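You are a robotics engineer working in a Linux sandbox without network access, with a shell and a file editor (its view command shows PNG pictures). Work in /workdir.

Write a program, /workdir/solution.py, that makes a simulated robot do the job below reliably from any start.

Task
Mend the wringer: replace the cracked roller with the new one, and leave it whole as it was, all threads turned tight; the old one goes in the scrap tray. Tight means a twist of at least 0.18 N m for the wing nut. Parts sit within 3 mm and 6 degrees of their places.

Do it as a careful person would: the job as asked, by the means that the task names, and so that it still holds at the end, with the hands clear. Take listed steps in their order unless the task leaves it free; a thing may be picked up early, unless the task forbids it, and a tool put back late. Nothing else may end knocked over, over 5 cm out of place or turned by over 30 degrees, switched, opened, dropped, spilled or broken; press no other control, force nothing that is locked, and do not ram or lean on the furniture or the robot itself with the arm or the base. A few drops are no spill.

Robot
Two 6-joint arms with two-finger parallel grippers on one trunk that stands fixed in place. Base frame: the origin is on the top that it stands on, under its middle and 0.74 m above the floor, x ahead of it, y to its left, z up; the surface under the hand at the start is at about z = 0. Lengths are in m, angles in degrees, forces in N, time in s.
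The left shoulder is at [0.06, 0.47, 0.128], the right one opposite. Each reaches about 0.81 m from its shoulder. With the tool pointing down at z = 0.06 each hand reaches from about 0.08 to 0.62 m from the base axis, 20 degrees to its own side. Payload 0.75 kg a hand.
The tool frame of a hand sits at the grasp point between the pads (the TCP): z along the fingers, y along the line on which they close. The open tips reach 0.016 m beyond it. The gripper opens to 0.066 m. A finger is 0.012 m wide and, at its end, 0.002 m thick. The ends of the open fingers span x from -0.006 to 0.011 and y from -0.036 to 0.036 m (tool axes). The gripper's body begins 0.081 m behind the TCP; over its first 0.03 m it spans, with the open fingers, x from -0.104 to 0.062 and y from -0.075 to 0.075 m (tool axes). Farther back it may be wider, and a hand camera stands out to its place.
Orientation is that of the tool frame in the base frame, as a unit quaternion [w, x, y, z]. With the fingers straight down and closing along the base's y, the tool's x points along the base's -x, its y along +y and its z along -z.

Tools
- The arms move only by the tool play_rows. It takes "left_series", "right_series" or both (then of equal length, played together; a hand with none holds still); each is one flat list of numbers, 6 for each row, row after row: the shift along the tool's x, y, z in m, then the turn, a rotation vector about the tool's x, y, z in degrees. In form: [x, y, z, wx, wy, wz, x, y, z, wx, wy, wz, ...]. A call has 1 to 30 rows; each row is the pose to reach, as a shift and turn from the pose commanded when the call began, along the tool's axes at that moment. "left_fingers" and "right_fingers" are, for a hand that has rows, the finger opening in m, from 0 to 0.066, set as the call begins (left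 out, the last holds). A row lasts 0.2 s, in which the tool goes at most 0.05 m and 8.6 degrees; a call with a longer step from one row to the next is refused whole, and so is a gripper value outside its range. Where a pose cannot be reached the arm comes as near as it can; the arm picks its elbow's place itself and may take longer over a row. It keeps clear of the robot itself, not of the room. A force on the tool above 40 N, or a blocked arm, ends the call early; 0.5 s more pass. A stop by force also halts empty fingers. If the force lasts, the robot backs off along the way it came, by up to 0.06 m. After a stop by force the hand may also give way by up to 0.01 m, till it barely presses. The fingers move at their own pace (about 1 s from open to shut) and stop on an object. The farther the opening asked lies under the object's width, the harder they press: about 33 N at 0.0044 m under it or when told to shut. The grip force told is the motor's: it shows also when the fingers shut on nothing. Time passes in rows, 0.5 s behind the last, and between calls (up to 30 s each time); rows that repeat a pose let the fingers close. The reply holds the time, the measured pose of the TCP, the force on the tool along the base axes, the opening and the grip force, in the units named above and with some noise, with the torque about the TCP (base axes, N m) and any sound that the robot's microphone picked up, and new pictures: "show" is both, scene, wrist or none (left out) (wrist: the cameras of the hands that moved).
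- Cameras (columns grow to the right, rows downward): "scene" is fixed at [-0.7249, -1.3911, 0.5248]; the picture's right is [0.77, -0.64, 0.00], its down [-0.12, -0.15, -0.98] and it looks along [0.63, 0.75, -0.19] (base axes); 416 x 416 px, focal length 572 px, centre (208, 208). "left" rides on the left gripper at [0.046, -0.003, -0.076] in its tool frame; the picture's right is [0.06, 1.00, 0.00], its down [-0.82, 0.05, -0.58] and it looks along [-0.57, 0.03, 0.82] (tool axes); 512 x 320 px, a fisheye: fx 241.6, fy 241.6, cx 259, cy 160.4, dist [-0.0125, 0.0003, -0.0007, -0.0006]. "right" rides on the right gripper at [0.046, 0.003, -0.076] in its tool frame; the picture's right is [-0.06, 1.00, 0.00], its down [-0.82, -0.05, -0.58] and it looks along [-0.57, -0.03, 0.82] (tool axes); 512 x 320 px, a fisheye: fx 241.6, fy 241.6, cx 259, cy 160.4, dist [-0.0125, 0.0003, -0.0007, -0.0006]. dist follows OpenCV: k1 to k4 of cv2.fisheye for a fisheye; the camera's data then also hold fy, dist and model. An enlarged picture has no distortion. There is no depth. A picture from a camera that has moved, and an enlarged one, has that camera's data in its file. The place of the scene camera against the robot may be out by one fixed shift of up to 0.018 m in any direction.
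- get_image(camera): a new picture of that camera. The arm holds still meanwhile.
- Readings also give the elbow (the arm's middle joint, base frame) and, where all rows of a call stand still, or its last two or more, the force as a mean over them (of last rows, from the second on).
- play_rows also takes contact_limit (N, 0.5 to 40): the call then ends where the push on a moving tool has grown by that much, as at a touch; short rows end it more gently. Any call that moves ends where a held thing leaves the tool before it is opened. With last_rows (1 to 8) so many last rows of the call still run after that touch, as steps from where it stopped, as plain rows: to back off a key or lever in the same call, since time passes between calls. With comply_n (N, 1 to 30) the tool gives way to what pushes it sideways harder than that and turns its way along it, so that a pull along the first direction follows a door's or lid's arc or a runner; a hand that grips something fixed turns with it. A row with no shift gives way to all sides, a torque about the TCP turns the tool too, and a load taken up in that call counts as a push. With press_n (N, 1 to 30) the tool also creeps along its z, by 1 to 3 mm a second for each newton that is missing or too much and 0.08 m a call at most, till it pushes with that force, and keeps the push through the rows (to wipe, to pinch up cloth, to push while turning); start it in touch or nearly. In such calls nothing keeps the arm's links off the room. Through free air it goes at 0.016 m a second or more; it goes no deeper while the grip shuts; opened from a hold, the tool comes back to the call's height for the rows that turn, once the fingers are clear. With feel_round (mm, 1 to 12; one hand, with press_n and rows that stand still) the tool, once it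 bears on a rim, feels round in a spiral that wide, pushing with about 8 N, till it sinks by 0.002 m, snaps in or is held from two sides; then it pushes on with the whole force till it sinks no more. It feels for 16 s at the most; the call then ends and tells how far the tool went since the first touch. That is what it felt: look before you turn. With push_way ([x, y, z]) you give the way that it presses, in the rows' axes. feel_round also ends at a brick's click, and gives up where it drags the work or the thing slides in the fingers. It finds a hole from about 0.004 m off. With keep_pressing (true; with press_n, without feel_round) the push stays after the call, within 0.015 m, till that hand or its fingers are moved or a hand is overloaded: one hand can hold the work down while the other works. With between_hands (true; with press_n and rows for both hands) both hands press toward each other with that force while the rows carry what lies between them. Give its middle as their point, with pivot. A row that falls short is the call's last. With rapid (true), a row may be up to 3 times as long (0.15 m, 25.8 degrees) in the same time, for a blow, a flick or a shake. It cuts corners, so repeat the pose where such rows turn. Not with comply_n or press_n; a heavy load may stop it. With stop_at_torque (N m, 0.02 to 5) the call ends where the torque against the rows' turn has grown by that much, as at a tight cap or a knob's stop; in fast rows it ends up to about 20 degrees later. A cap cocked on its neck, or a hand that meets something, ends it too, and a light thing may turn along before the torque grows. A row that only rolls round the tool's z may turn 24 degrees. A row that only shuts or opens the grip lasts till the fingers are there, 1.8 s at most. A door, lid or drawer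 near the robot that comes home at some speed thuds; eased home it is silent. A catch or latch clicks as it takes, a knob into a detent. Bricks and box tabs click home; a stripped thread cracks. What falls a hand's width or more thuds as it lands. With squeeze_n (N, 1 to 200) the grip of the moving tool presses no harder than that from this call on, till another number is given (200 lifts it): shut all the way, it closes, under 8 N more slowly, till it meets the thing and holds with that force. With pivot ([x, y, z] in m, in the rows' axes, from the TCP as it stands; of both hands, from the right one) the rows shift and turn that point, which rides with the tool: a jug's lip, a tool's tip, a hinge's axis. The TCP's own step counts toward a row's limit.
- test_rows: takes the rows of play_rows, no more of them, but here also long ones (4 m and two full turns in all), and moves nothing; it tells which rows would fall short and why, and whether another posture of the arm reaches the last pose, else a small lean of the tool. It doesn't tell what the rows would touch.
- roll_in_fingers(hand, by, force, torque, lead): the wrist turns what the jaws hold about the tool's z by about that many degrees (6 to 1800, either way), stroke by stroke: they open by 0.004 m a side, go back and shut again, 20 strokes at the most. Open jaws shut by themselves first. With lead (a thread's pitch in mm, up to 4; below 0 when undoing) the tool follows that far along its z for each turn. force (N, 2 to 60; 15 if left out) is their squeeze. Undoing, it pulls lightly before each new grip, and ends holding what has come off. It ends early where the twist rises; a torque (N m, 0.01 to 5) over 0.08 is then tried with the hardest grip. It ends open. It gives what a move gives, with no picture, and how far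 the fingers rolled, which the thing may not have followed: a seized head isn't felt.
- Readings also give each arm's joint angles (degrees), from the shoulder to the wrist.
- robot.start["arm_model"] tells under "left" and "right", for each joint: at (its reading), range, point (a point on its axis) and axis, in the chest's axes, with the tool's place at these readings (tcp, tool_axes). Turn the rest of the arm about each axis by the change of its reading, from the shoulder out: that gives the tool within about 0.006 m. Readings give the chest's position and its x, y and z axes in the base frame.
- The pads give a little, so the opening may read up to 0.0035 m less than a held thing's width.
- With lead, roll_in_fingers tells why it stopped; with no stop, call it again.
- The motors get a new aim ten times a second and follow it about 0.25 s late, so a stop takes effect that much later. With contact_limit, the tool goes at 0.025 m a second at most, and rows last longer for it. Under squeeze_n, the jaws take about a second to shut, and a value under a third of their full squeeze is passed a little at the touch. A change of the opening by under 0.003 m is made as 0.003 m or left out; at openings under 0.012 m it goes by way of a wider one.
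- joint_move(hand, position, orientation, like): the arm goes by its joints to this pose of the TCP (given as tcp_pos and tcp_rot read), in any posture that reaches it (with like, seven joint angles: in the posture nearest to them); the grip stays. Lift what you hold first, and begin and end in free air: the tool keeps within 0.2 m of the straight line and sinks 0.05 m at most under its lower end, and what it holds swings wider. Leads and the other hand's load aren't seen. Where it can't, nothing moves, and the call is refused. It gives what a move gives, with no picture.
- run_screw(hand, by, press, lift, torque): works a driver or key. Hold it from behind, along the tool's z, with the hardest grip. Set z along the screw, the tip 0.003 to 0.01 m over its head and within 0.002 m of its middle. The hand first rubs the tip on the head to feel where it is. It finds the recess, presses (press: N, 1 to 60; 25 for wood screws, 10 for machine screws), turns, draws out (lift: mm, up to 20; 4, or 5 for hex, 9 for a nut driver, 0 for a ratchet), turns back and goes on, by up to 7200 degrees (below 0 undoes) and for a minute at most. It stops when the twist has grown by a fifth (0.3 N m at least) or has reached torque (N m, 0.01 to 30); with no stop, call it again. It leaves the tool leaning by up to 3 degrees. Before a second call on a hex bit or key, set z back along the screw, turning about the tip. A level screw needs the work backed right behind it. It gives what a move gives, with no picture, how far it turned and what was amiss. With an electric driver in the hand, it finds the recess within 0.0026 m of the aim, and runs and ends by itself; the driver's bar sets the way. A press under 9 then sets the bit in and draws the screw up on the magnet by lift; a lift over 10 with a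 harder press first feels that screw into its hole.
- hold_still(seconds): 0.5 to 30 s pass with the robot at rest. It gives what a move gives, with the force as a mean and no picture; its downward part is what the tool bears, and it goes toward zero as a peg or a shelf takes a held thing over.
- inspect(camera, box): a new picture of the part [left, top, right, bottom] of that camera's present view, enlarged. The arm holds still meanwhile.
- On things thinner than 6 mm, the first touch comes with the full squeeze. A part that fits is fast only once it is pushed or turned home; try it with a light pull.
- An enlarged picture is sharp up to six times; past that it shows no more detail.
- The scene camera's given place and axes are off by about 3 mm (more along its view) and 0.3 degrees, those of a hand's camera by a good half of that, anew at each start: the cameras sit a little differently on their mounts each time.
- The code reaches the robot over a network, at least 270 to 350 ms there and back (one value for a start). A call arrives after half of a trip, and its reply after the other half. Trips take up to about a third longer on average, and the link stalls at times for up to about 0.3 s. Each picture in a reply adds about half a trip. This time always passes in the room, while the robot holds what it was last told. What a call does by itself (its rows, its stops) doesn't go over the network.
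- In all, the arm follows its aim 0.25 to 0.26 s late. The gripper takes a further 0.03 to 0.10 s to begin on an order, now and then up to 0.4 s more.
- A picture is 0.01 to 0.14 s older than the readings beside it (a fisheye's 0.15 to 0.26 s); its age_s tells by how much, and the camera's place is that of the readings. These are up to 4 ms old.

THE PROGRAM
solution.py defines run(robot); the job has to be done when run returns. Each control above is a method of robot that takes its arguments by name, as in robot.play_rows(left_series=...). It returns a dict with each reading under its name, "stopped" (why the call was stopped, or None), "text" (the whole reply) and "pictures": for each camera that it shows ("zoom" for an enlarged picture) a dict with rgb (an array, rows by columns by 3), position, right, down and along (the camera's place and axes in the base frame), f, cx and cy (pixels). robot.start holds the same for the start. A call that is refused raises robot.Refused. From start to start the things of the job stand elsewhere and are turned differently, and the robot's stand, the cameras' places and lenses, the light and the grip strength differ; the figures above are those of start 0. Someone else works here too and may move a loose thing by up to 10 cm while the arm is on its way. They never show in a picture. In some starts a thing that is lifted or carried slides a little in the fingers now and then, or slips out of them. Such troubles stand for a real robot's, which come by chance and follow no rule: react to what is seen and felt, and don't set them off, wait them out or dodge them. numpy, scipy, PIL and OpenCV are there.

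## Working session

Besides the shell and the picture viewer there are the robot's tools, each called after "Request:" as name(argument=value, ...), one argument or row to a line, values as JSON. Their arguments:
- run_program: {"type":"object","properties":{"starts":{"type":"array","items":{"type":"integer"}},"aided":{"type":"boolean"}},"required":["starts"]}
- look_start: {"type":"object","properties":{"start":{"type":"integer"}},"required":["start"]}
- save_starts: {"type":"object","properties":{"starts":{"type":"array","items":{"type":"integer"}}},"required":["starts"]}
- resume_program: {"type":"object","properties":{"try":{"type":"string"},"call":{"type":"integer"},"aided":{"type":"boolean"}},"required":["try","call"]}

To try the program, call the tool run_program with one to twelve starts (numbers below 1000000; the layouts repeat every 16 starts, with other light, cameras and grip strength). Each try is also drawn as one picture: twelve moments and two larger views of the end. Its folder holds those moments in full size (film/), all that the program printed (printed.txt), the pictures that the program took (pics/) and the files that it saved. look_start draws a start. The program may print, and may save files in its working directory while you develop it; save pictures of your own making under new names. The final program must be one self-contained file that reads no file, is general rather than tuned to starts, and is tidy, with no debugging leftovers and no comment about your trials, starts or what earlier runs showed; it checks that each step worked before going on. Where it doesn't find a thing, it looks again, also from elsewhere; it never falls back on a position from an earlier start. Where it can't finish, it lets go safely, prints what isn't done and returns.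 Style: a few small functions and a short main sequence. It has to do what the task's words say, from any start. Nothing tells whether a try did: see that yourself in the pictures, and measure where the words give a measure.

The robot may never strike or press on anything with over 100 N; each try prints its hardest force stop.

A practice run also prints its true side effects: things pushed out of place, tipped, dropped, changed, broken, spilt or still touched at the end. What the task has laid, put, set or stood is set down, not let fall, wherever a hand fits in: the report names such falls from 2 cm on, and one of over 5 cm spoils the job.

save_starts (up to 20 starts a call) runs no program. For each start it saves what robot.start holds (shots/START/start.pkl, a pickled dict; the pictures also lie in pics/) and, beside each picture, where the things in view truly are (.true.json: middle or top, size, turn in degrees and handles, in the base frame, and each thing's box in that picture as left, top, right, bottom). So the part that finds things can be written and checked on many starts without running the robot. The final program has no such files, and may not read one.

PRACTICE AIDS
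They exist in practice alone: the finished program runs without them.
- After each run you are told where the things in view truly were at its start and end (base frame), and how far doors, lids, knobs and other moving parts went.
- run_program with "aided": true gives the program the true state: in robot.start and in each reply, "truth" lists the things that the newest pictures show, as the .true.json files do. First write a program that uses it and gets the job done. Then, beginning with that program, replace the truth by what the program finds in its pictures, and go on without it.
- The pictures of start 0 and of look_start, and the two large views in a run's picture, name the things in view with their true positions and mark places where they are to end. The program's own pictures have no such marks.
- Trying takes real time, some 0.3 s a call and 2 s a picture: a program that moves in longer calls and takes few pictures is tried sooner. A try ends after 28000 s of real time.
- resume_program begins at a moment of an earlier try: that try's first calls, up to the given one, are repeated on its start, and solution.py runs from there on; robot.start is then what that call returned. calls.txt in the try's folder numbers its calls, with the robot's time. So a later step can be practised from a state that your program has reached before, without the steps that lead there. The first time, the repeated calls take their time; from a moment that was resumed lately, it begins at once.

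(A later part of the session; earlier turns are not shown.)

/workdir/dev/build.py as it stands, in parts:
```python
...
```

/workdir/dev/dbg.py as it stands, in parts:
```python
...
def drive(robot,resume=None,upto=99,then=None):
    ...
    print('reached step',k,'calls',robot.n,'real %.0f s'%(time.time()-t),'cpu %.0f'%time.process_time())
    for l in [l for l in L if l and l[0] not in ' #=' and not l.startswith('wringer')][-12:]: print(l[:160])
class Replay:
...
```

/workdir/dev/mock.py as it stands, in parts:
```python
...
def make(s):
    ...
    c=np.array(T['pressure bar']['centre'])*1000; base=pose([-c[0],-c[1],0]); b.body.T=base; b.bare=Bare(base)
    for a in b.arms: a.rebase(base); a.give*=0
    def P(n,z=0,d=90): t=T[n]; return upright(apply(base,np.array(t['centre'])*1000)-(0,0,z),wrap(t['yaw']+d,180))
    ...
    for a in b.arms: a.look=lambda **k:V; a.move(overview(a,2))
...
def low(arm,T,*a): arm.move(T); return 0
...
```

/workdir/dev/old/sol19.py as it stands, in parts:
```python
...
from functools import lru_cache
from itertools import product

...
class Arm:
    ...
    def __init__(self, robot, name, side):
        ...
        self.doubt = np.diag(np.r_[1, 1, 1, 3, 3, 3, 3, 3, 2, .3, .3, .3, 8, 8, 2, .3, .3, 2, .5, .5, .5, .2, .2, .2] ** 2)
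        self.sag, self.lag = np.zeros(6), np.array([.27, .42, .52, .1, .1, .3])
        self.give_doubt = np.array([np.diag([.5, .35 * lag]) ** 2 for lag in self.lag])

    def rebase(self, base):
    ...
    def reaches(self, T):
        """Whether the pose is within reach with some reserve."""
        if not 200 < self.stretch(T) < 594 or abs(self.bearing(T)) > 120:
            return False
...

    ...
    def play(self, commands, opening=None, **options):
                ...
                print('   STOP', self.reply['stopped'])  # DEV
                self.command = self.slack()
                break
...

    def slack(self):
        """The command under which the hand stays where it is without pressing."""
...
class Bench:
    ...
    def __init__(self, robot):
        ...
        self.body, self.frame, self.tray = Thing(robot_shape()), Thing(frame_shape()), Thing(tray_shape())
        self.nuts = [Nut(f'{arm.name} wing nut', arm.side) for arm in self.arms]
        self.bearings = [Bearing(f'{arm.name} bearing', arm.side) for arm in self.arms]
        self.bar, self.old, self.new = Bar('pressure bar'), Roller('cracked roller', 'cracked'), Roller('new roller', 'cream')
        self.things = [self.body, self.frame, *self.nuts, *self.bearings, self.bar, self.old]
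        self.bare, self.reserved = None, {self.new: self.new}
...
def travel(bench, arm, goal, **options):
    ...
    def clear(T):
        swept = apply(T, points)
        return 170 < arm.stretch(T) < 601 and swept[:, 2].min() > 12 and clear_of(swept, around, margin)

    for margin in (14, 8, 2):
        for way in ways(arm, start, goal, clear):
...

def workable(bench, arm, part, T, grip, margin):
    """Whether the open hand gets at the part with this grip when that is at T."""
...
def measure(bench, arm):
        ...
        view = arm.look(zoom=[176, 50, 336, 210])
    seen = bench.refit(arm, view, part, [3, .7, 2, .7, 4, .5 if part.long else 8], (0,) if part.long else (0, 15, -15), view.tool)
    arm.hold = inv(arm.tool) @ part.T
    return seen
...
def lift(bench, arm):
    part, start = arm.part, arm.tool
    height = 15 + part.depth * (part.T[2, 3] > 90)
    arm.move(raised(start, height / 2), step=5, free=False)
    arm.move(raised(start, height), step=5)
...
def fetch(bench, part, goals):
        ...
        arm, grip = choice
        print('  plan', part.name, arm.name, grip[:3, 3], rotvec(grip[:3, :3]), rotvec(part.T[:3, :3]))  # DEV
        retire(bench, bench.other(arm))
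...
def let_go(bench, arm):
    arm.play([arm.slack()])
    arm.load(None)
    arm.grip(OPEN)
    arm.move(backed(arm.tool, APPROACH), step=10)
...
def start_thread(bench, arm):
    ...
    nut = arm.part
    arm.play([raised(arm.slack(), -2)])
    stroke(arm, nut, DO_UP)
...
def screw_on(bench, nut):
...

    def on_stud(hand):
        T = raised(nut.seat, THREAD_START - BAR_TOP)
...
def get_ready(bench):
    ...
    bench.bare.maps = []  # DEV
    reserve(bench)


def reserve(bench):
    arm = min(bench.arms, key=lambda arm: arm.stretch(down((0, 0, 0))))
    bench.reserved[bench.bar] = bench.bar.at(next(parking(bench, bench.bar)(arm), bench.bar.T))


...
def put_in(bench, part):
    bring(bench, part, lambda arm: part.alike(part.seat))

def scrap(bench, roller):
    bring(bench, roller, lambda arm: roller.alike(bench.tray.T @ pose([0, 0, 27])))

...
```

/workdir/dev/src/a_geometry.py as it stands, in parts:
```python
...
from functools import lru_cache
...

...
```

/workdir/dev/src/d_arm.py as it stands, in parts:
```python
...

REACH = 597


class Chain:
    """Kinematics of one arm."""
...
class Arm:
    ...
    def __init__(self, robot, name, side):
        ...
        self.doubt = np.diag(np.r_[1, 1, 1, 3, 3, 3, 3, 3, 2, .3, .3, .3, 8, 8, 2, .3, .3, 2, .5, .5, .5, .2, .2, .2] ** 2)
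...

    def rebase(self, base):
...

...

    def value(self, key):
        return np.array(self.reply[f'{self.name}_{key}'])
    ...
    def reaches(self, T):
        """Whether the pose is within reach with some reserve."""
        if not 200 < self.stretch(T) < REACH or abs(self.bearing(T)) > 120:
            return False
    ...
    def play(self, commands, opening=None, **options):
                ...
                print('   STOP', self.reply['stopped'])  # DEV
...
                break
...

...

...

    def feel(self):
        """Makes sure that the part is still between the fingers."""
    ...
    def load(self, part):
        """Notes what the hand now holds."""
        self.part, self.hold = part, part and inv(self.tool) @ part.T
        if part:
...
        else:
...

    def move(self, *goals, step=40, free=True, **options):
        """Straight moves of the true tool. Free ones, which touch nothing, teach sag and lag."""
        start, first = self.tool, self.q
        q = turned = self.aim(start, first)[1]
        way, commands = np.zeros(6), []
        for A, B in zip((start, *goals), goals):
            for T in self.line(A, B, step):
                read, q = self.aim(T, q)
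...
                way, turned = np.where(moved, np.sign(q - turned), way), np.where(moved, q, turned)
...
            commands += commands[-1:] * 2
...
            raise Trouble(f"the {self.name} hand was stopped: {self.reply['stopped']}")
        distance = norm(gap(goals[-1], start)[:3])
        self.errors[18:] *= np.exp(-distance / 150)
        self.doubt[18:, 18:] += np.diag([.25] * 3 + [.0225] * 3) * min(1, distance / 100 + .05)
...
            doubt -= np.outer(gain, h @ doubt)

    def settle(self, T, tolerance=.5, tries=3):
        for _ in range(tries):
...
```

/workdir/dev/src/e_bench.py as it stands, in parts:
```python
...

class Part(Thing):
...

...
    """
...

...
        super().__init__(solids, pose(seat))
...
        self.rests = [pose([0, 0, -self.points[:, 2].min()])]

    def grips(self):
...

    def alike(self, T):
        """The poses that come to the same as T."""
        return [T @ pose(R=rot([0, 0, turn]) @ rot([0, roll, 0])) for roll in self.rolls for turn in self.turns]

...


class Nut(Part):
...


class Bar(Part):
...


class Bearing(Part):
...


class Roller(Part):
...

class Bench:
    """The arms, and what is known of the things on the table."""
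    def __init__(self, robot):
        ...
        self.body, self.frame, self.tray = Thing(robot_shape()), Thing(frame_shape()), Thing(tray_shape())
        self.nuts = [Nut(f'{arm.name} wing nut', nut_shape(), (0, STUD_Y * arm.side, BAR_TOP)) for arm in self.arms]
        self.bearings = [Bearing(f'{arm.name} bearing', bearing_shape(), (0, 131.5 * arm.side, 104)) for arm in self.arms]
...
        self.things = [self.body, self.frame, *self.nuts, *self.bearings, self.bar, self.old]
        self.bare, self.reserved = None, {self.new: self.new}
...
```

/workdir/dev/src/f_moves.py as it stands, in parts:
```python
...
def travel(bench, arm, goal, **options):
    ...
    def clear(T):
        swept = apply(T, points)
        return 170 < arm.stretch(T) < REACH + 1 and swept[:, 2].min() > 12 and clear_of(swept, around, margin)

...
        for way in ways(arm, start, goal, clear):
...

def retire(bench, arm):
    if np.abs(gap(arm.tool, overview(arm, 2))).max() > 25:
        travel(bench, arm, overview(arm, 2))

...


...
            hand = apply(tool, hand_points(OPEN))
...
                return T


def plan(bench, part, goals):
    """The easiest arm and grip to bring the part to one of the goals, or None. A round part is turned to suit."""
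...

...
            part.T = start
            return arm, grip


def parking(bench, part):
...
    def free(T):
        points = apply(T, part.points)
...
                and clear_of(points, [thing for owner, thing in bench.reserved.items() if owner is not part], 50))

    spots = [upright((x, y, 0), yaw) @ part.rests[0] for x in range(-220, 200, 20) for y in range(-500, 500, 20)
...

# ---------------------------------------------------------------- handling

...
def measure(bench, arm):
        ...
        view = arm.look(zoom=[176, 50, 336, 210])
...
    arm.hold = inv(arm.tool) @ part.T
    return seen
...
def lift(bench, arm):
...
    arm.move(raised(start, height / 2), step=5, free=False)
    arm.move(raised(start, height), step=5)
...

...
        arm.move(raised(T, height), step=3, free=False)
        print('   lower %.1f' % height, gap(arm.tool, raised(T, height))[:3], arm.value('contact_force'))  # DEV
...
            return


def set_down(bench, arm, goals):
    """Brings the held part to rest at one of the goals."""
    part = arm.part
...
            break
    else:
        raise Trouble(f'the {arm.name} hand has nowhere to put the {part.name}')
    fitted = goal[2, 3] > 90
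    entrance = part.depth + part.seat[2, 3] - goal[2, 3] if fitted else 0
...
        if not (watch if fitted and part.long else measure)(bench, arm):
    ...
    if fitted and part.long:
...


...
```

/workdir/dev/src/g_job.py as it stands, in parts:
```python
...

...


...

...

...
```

```bash
cd /workdir/dev
python3 - <<'E'
p='src/d_arm.py'; s=open(p).read()
s=s.replace('''        self.sag, self.lag = np.zeros(6), np.array([.27, .42, .52, .1, .1, .3])
        self.give_doubt = np.array([np.diag([.5, .35 * lag]) ** 2 for lag in self.lag])
''','''        self.give = np.array([(0, 0, lag, 0) for lag in (.27, .42, .48, .1, .1, .3)])
        self.give_doubt = np.array([np.diag([.4, .5, .35 * lag, .1]) ** 2 for lag in self.give[:, 2]])
        self.unloaded = self.give, self.give_doubt
''')
s=s.replace('''    def value(self, key):''','''    def adopt_base(self):
        """Moves the base to where the calibration has found it."""
        centre = pose((0, 0, 100))
        self.rebase(nudge(centre, self.errors[12:18]) @ inv(centre) @ self.base)
        self.errors[12:18] = 0

    def value(self, key):''')
a=s.index('    def slack(self):'); b=s.index('    def feel(self):')
s=s[:a]+'''    def trail(self, q, way=0):
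        """What each joint's sag and lag go by: its lever, and the way it moves."""
        lever = self.chain.forward(q)[1][2] / -10
        return np.c_[np.ones(6), lever, -way * np.ones(6), -way * np.abs(lever)]

    def lead(self, read, q, way=0):
        """The command that brings the joints, moving that way, to a reading; or with no way, rests them there."""
        return nudge(read, -self.chain.forward(q)[1] @ (self.give * self.trail(q, way)).sum(1))

'''+s[b:]
s=s.replace("self.command = self.slack()","self.command = self.lead(self.read, self.q)")
s=s.replace('''        self.part, self.hold = part, part and inv(self.tool) @ part.T
        self.give_doubt[:, 0, 0] += .1
''','''        self.part, self.hold = part, part and inv(self.tool) @ part.T
        if part:
            self.unloaded = self.give.copy(), self.give_doubt.copy()
            self.give_doubt += np.diag([0, 2, 0, .5]) ** 2 * part.mass ** 2
        else:
            self.give, self.give_doubt = self.unloaded
''')
a=s.index('    def move(self'); b=s.index('    def settle(')
s=s[:a]+'''    def move(self, *goals, step=40, free=True, **options):
        """Straight moves of the true tool. Free ones, which touch nothing, teach sag and lag."""
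        start, first = self.tool, self.q
        q, turned, way, commands = first, first, np.zeros(6), []
        turned = self.aim(start, first)[1]
        for A, B in zip((start, *goals), goals):
            for T in self.line(A, B, step):
                read, q = self.aim(T, q)
                moved = np.abs(q - turned) > .03
                way, turned = np.where(moved, np.sign(q - turned), way), np.where(moved, q, turned)
                commands.append(self.lead(read, q, way))
            commands += commands[-1:] * 2
        if not self.play(commands + [self.lead(read, q)], **options):
            raise Trouble(f"the {self.name} hand was stopped: {self.reply['stopped']}")
        distance = norm(gap(goals[-1], start)[:3])
        self.errors[18:] *= np.exp(-distance / 150)
        self.doubt[18:, 18:] += np.diag([.25] * 3 + [.0225] * 3) * min(1, distance / 100 + .05)
        self.give_doubt += np.diag([np.abs(q - first)[1:3].max() * .006 + .02, 0, .01, 0]) ** 2
        J = self.chain.forward(q)[1]
        misses = np.linalg.solve(J.T @ J + np.eye(6) * .01, J.T @ gap(self.read, read))
        for j in np.flatnonzero(way * free):
            h, doubt = self.trail(q, way)[j], self.give_doubt[j]
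            doubt[0, 0] += max(0, misses[j] ** 2 - 9 * h @ doubt @ h - .25)
            gain = doubt @ h / (h @ doubt @ h + .005)
            self.give[j] += gain * misses[j]
            doubt -= np.outer(gain, h @ doubt)

'''+s[b:]
s=s.replace("        q, turned, way, commands = first, first, np.zeros(6), []\n        turned = self.aim(start, first)[1]\n","        q = turned = self.aim(start, first)[1]\n        way, commands = np.zeros(6), []\n")
s=s.replace("if not 200 < self.stretch(T) < 594 or","if not 200 < self.stretch(T) < REACH or")
s=s.replace("class Chain:","REACH = 597\n\n\nclass Chain:")
open(p,'w').write(s)

p='src/e_bench.py'; s=open(p).read()
a=s.index('class Part('); b=s.index('class Bench:')
s=s[:a]+'''class Part(Thing):
    """A part of the wringer.

    depth: how far it sits in its seat; point: where the fingers take it; width: what they then read.
    sides, leans and shifts vary the grip; rolls and turns leave the part looking the same.
    """
    sides, leans, shifts, rolls, turns, mass, long = (90, -90), (0,), (0,), (0,), (0,), .05, False

    def __init__(self, name, solids, seat):
        super().__init__(solids, pose(seat))
        self.name, self.seat, self.points = name, self.T, skin(solids, 8)
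        self.rests = [pose([0, 0, -self.points[:, 2].min()])]

    def grips(self):
        """Tool poses in the part's frame."""
        return [upright((0, shift, self.point[1]), side) @ down((self.point[0], 0, 0), 0, lean)
                for side, lean, shift in product(self.sides, self.leans, self.shifts)]

    def alike(self, T):
        """The poses that come to the same as T."""
        return [T @ pose(R=rot([0, 0, turn]) @ rot([0, roll, 0])) for roll in self.rolls for turn in self.turns]

    def lift(self, T):
        """How far to raise it from T to have it clear."""
        return 14 + self.depth * (T[2, 3] > 90)


class Nut(Part):
    depth, point, width, sides, turns = STUD_TOP - BAR_TOP, (1, 19.3), 16.5, (90,), (0, 180)


class Bar(Part):
    depth, point, width, leans, mass, long = STUD_TOP - BAR_TOP + 16, (2.5, 12), 33.3, (0, 10, -10, 20, -20), .15, True


class Bearing(Part):
    depth, point, width, leans = 23.5, (2.5, 47), 16.5, (0, 10, -10)


class Roller(Part):
    depth, point, width, mass, long = 30.5, (1, 3), 44, .45, True
    sides, leans, shifts = (90,), (0, 10, -10, 20, -20), (0, 12, -12, 24, -24)
    rolls, turns = (0, 10, -10, 20, -20, 30, -30), (0, 180)


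'''+s[b:]
s=s.replace("""[Nut(f'{arm.name} wing nut', arm.side) for arm in self.arms]""","""[Nut(f'{arm.name} wing nut', nut_shape(), (0, STUD_Y * arm.side, BAR_TOP)) for arm in self.arms]""")
s=s.replace("""[Bearing(f'{arm.name} bearing', arm.side) for arm in self.arms]""","""[Bearing(f'{arm.name} bearing', bearing_shape(), (0, 131.5 * arm.side, 104)) for arm in self.arms]""")
s=s.replace("""        self.bar, self.old, self.new = Bar('pressure bar'), Roller('cracked roller', 'cracked'), Roller('new roller', 'cream')
""","""        self.bar = Bar('pressure bar', bar_shape(), (0, 0, BAR_TOP - 8))
        self.old = Roller('cracked roller', roller_shape('cracked'), (0, 0, 102))
        self.new = Roller('new roller', roller_shape('cream'), (0, 0, 102))
""")
open(p,'w').write(s)

p='src/f_moves.py'; s=open(p).read()
s=s.replace("170 < arm.stretch(T) < 601","170 < arm.stretch(T) < REACH + 1").replace("for margin in (14, 8, 2):","for margin in (14, 9, 5, 1):")
a=s.index('def workable('); b=s.index('# ---------------------------------------------------------------- handling')
s=s[:a]+'''def effort(arm, part, T, grip):
    """How awkward the grip is with the part at T: a tilted hand, a twisted wrist, a stretched arm."""
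    tool = T @ grip
    return (np.degrees(np.arccos(min(1, -tool[2, 2]))) / 10 + abs(arm.wrist(tool) - arm.bearing(tool)) / 400 * (T[2, 3] > 90)
            + max(0, arm.stretch(raised(tool, part.lift(T))) - 560) / 8)


def easiest(bench, arm, part, poses, grip, margin):
    """Of some poses of the part, the easiest one at which the open hand has room for this grip, or None."""
    for T in sorted(poses, key=lambda T: round(effort(arm, part, T, grip), 2)):
        tool = T @ grip
        if all(arm.stretch(P) < REACH for P in (raised(tool, part.lift(T)), backed(tool, APPROACH))):
            hand = apply(tool, hand_points(OPEN))
            if (hand[:, 2].min() > min(margin, 1.5) and clear_of(hand, bench.others(part), margin)
                    and arm.reaches(tool) and arm.reaches(raised(tool, part.lift(T)))):
                return T


def plan(bench, part, goals):
    """The easiest arm and grip to bring the part to one of the goals, or None. A round part is turned to suit."""
    def cost(arm, grip):
        ends = sum(min(effort(arm, part, T, grip) for T in poses) for poses in (part.alike(part.T), goals))
        return ends + abs(grip[1, 3]) / 8 + arm.stretch(part.T @ grip) / 300

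    options = sorted(product(bench.arms, part.grips()), key=lambda option: cost(*option))
    for margin, (arm, grip) in product((10, 6, 3), options):
        start = easiest(bench, arm, part, part.alike(part.T), grip, margin)
        if start is not None and easiest(bench, arm, part, goals, grip, margin) is not None:
            part.T = start
            return arm, grip


def parking(bench, part):
    """Poses of the part on bare table, clear of all else, the handiest first."""
    def free(T):
        points = apply(T, part.points)
        return (norm(gap(T, bench.body.T)[:2]) > 175 and bench.bare.at(points, 'table').min() > .5
                and clear_of(points, bench.others(part), 38)
                and clear_of(points, [thing for owner, thing in bench.reserved.items() if owner is not part], 50))

    spots = [upright((x, y, 0), yaw) @ part.rests[0] for x in range(-220, 200, 20) for y in range(-500, 500, 20)
             for yaw in ((0, 30, -30, 90, -90) if part.long else (0,))]
    spots.sort(key=lambda T: norm([T[0, 3] + 110, T[1, 3] - 1.7 * part.seat[1, 3], heading(T)]))
    return list(islice(filter(free, spots), 40))


'''+s[b:]
s=s.replace("""    part, start = arm.part, arm.tool
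    height = 15 + part.depth * (part.T[2, 3] > 90)
""","""    start, height = arm.tool, arm.part.lift(arm.part.T)
""")
a=s.index('def lower('); b=s.index('def let_go(')
s=s[:a]+'''def lower(arm, T, start):
    """Lowers the hand from a height over the tool pose T till it bears on something."""
    for height in (*np.linspace(start, 0, int(start / 8) + 2)[1:], -3, -5, -7, -9, -11):
        arm.move(raised(T, height), step=3, free=False)
        print('   lower %.1f' % height, gap(arm.tool, raised(T, height))[:3], arm.value('contact_force'))  # DEV
        if gap(arm.tool, T)[2] - height > (9 if height >= 0 else 4 + 4 * arm.part.mass):
            return


def set_down(bench, arm, goals):
    """Brings the held part to rest at one of the goals."""
    part = arm.part
    for margin in (10, 6, 3, -2):
        goal = easiest(bench, arm, part, goals, inv(arm.hold), margin)
        if goal is not None:
            break
    else:
        raise Trouble(f'the {arm.name} hand has nowhere to put the {part.name}')
    fitted = goal[2, 3] > 90
    entrance = part.depth + part.seat[2, 3] - goal[2, 3] if fitted else 0
    aim = pose([0, np.sign(goal[1, 3]) * isinstance(part, Bearing) * fitted, 0]) @ goal
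    travel(bench, arm, raised(aim, entrance + 14) @ inv(arm.hold))
    for _ in range(1 + fitted):
        if not (watch if fitted and part.long else measure)(bench, arm):
            raise Trouble(f'the {part.name} cannot be made out in the hand')
        arm.settle(raised(aim, entrance + 7) @ inv(arm.hold), .5 if fitted else 2)
    lower(arm, aim @ inv(arm.hold), entrance + 7)
    print('  set down', part.name, gap(part.T, goal))  # DEV
    if fitted and part.long:
        watch(bench, arm)
    if fitted and not (np.abs(gap(part.T, goal)) < (3, 3.5, 3, 3, 3, 6)).all():
        print('  off by', gap(part.T, goal))  # DEV
        arm.move(raised(aim, entrance + 14) @ inv(arm.hold), step=5, free=False)
        raise Trouble(f'the {part.name} did not go home')


'''+s[b:]
s=s.replace('''    arm.play([arm.slack()])
    arm.load(None)
    arm.grip(OPEN)''','''    arm.load(None)
    arm.play([arm.lead(arm.read, arm.q)])
    arm.grip(OPEN)''')
s=s.replace("""    seen = bench.refit(arm, view, part, [3, .7, 2, .7, 4, .5 if part.long else 8], (0,) if part.long else (0, 15, -15), view.tool)
""","""    spin = isinstance(part, Nut)
    seen = bench.refit(arm, view, part, [3, .7, 2, .7, 4, 8 if spin else .5], (0, 15, -15) if spin else (0,), view.tool)
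""")
open(p,'w').write(s)
p='src/a_geometry.py'; s=open(p).read()
s=s.replace("from itertools import product","from itertools import islice, product")
open(p,'w').write(s)

p='src/g_job.py'; s=open(p).read()
s=s.replace("arm.play([raised(arm.slack(), -2)])","arm.play([raised(arm.lead(arm.read, arm.q), -2)])")
a=s.index('    def on_stud(hand):'); b=s.index('    stops = 0')
s=s[:a]+'''    on_stud = (*nut.seat[:2, 3], THREAD_START)
    bring(bench, nut, [upright(on_stud, arm.bearing(down(on_stud)) + 15)], start_thread)
'''+s[b:]
s=s.replace("def screw_on(bench, nut):\n    arm = bench.arms[bench.nuts.index(nut)]\n\n","def screw_on(bench, nut):\n    arm = bench.arms[bench.nuts.index(nut)]\n")
s=s.replace("""                nut.T[2, 3] = BAR_TOP
                return let_go(bench, arm)""","""                nut.T[2, 3] = BAR_TOP
                arm.grip(60)
                return arm.move(backed(arm.tool, APPROACH), step=10)""")
s=s.replace("""    reserve(bench)


def reserve(bench):
    arm = min(bench.arms, key=lambda arm: arm.stretch(down((0, 0, 0))))
    bench.reserved[bench.bar] = bench.bar.at(next(parking(bench, bench.bar)(arm), bench.bar.T))
""","""    bench.reserved.update({bench.bar: bench.bar.at(T) for T in parking(bench, bench.bar)[:1]})
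""")
s=s.replace("lambda arm: part.alike(part.seat)","part.alike(part.seat)").replace("lambda arm: roller.alike(","roller.alike(")
s=s.replace("""        retire(bench, arm)
        if seen < 3:""","""        arm.adopt_base()
        retire(bench, arm)
        if seen < 3:""")
s=s.replace("""    views = survey(bench)
    for thing in (Thing(leaf""","""    bench.body.T = bench.arms[0].base
    views = survey(bench)
    for thing in (Thing(leaf""")
s=s.replace("    bench.bare.maps = []  # DEV\n","    bench.bare.maps = []  # DEV\n")
open(p,'w').write(s)
p='mock.py'; s=open(p).read()
s=s.replace("    reserve(b); return b","    b.reserved.update({b.bar:b.bar.at(T) for T in parking(b,b.bar)[:1]}); return b").replace("a.lag*=0","a.give*=0")
open(p,'w').write(s)
E
sed -i "s/print('  plan', part.name, arm.name, grip\[:3, 3\], rotvec(grip\[:3, :3\]), rotvec(part.T\[:3, :3\]))/print('  plan', part.name, arm.name, 'shift %.0f lean %.0f' % (grip[1, 3], np.degrees(np.arcsin(grip[1, 2]))), rotvec(part.T[:3, :3]).round())/" src/f_moves.py
python3 build.py; (python3 mock.py v 11 15 > /tmp/m1.txt &); python3 mock.py v 14 5 > /tmp/m2.txt; sleep 15; cat /tmp/m1.txt /tmp/m2.txt | grep -v '^##  *[a-z]*ing' | grep -v 'plan.*nut' | cut -c1-110 | sed 's/  */ /g' | paste -sd' ' | sed 's/=====/\n==/g; s/## at/→/g'
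```

```text
== 11 24s robot 733 s → [-80. 420. -0.] 0 1.0s → [-200. -160. 0.] 0 1.2s  plan pressure bar right shift 2 lean 0 [0. 0. 0.] → [-120. 0. 8.] 0 3.4s  plan left bearing left shift -2 lean -10 [0. 0. 0.] → [-20. 420. -0.] 0 1.0s  plan right bearing right shift 2 lean 0 [0. 0. 0.] → [-200. -80. -0.] 0 1.1s  plan cracked roller right shift 1 lean 0 [0. 0. 0.] → [ 50. -330. 27.] -90 1.6s  plan new roller left shift 1 lean -20 [ 0. 0. 57.] → [ 0. 0. 102.] 0 6.4s  plan left bearing left shift -2 lean -10 [ 0. -0. 0.] → [ -0. 132. 104.] 0 1.4s  plan right bearing right shift 2 lean 0 [0. 0. 0.] → [ 0. -133. 104.] 0 0.7s  plan pressure bar right shift 2 lean 0 [0. 0. 0.] → [ 0. -0. 165.] 0 1.1s → [ 0. 160. 173.] 136 1.5s → [ 0. -160. 173.] -126 1.6s 
== 15 21s robot 737 s → [-120. 80. -0.] 0 1.1s → [ -40. -460. 0.] 0 1.0s  plan pressure bar left shift -2 lean -0 [0. 0. 0.] → [140. 360. 8.] 90 3.0s  plan left bearing left shift -2 lean -0 [0. 0. 0.] → [-40. 440. 0.] 0 1.2s  plan right bearing right shift 2 lean 0 [0. 0. 0.] → [-120. -220. 0.] 0 0.9s  plan cracked roller right shift -11 lean 0 [ 0. -30. 0.] → [ 50. -330. 27.] -90 2.5s  plan new roller left shift 1 lean 0 [ 0. 0. -57.] → [ 0. -0. 102.] 180 1.0s  plan left bearing left shift -2 lean -0 [-0. -0. -0.] → [ 0. 132. 104.] 0 1.4s  plan right bearing right shift 2 lean 0 [-0. -0. -0.] → [ 0. -133. 104.] 0 0.9s  plan pressure bar left shift -2 lean -0 [ 0. -0. 90.] → [ -0. 0. 165.] 0 3.6s → [ 0. 160. 173.] 147 1.3s → [ 0. -160. 173.] -102 1.5s 
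== 14 19s robot 721 s → [-60. 480. -0.] 0 1.1s → [-180. -260. -0.] 0 1.0s  plan pressure bar right shift -2 lean 10 [0. 0. 0.] → [ 80. -460. 8.] 90 3.4s  plan left bearing left shift -2 lean -0 [0. 0. 0.] → [-120. 40. 0.] 0 1.0s  plan right bearing right shift 2 lean 0 [0. 0. 0.] → [-120. -220. 0.] 0 1.1s  plan cracked roller right shift 1 lean 0 [ 0. -10. 0.] → [ 50. -330. 27.] -90 1.7s  plan new roller left shift 1 lean 0 [ 0. 0. -51.] → [ -0. -0. 102.] 180 1.1s  plan left bearing left shift -2 lean -0 [ 0. -0. -0.] → [ 0. 132. 104.] 0 0.7s  plan right bearing right shift 2 lean 0 [-0. -0. 0.] → [ 0. -133. 104.] 0 1.0s  plan pressure bar right shift -2 lean 10 [-0. -0. 90.] → [ 0. -0. 165.] 0 1.5s → [ 0. 160. 173.] 143 1.8s → [ 0. -160. 173.] -115 1.4s 
== 5 18s robot 725 s → [-180. 280. 0.] 0 0.9s → [-200. -220. 0.] 0 1.1s  plan pressure bar right shift -2 lean -0 [0. 0. 0.] → [-120. -0. 8.] 0 3.1s  plan left bearing left shift -2 lean -0 [0. 0. 0.] → [-200. 200. 0.] 0 0.8s  plan right bearing right shift 2 lean 0 [0. 0. 0.] → [-200. -140. -0.] 0 0.9s  plan cracked roller right shift 1 lean 0 [0. 0. 0.] → [ 50. -330. 27.] -90 1.5s  plan new roller left shift 1 lean -10 [0. 0. 4.] → [ -0. -0. 102.] 0 1.1s  plan left bearing left shift -2 lean -0 [ 0. -0. -0.] → [ 0. 132. 104.] 0 1.1s  plan right bearing right shift 2 lean 0 [ 0. -0. -0.] → [ 0. -133. 104.] 0 0.9s  plan pressure bar right shift -2 lean -0 [-0. -0. -0.] → [ 0. -0. 165.] 0 1.1s → [ 0. 160. 173.] 139 1.4s → [ 0. -160. 173.] -120 1.4s
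```

```bash
cd /workdir/dev; python3 - <<'E'
p='src/f_moves.py'; s=open(p).read()
s=s.replace("            hand = apply(tool, hand_points(OPEN))\n","            hand = apply(tool, np.vstack([hand_points(OPEN), hand_points(part.width)]))\n")
open(p,'w').write(s)
p='dbg.py'; s=open(p).read()
s=s.replace("""    for l in [l for l in L if l and l[0] not in ' #=' and not l.startswith('wringer')][-12:]: print(l[:160])""",
"""    print(' | '.join([l[:130] for l in L if l and l[0] not in ' #=' and not l.startswith('wringer')][-14:]).replace(' | !! at call',' @'))""")
open(p,'w').write(s)
E
python3 build.py; python3 mock.py v 15 | grep -i 'roller\|Trouble'; cp sol.py old/sol20.py; df -h /workdir | tail -1; du -sh ../runs/019_start1
```

```text
## scrapping the cracked roller
  plan cracked roller right shift -23 lean 0 [  0. -20.   0.]
## putting in the new roller
  plan new roller left shift 1 lean 0 [  0.   0. -57.]
/dev/vda        252G  1.9G   80G   3% /
70M	../runs/019_start1
```

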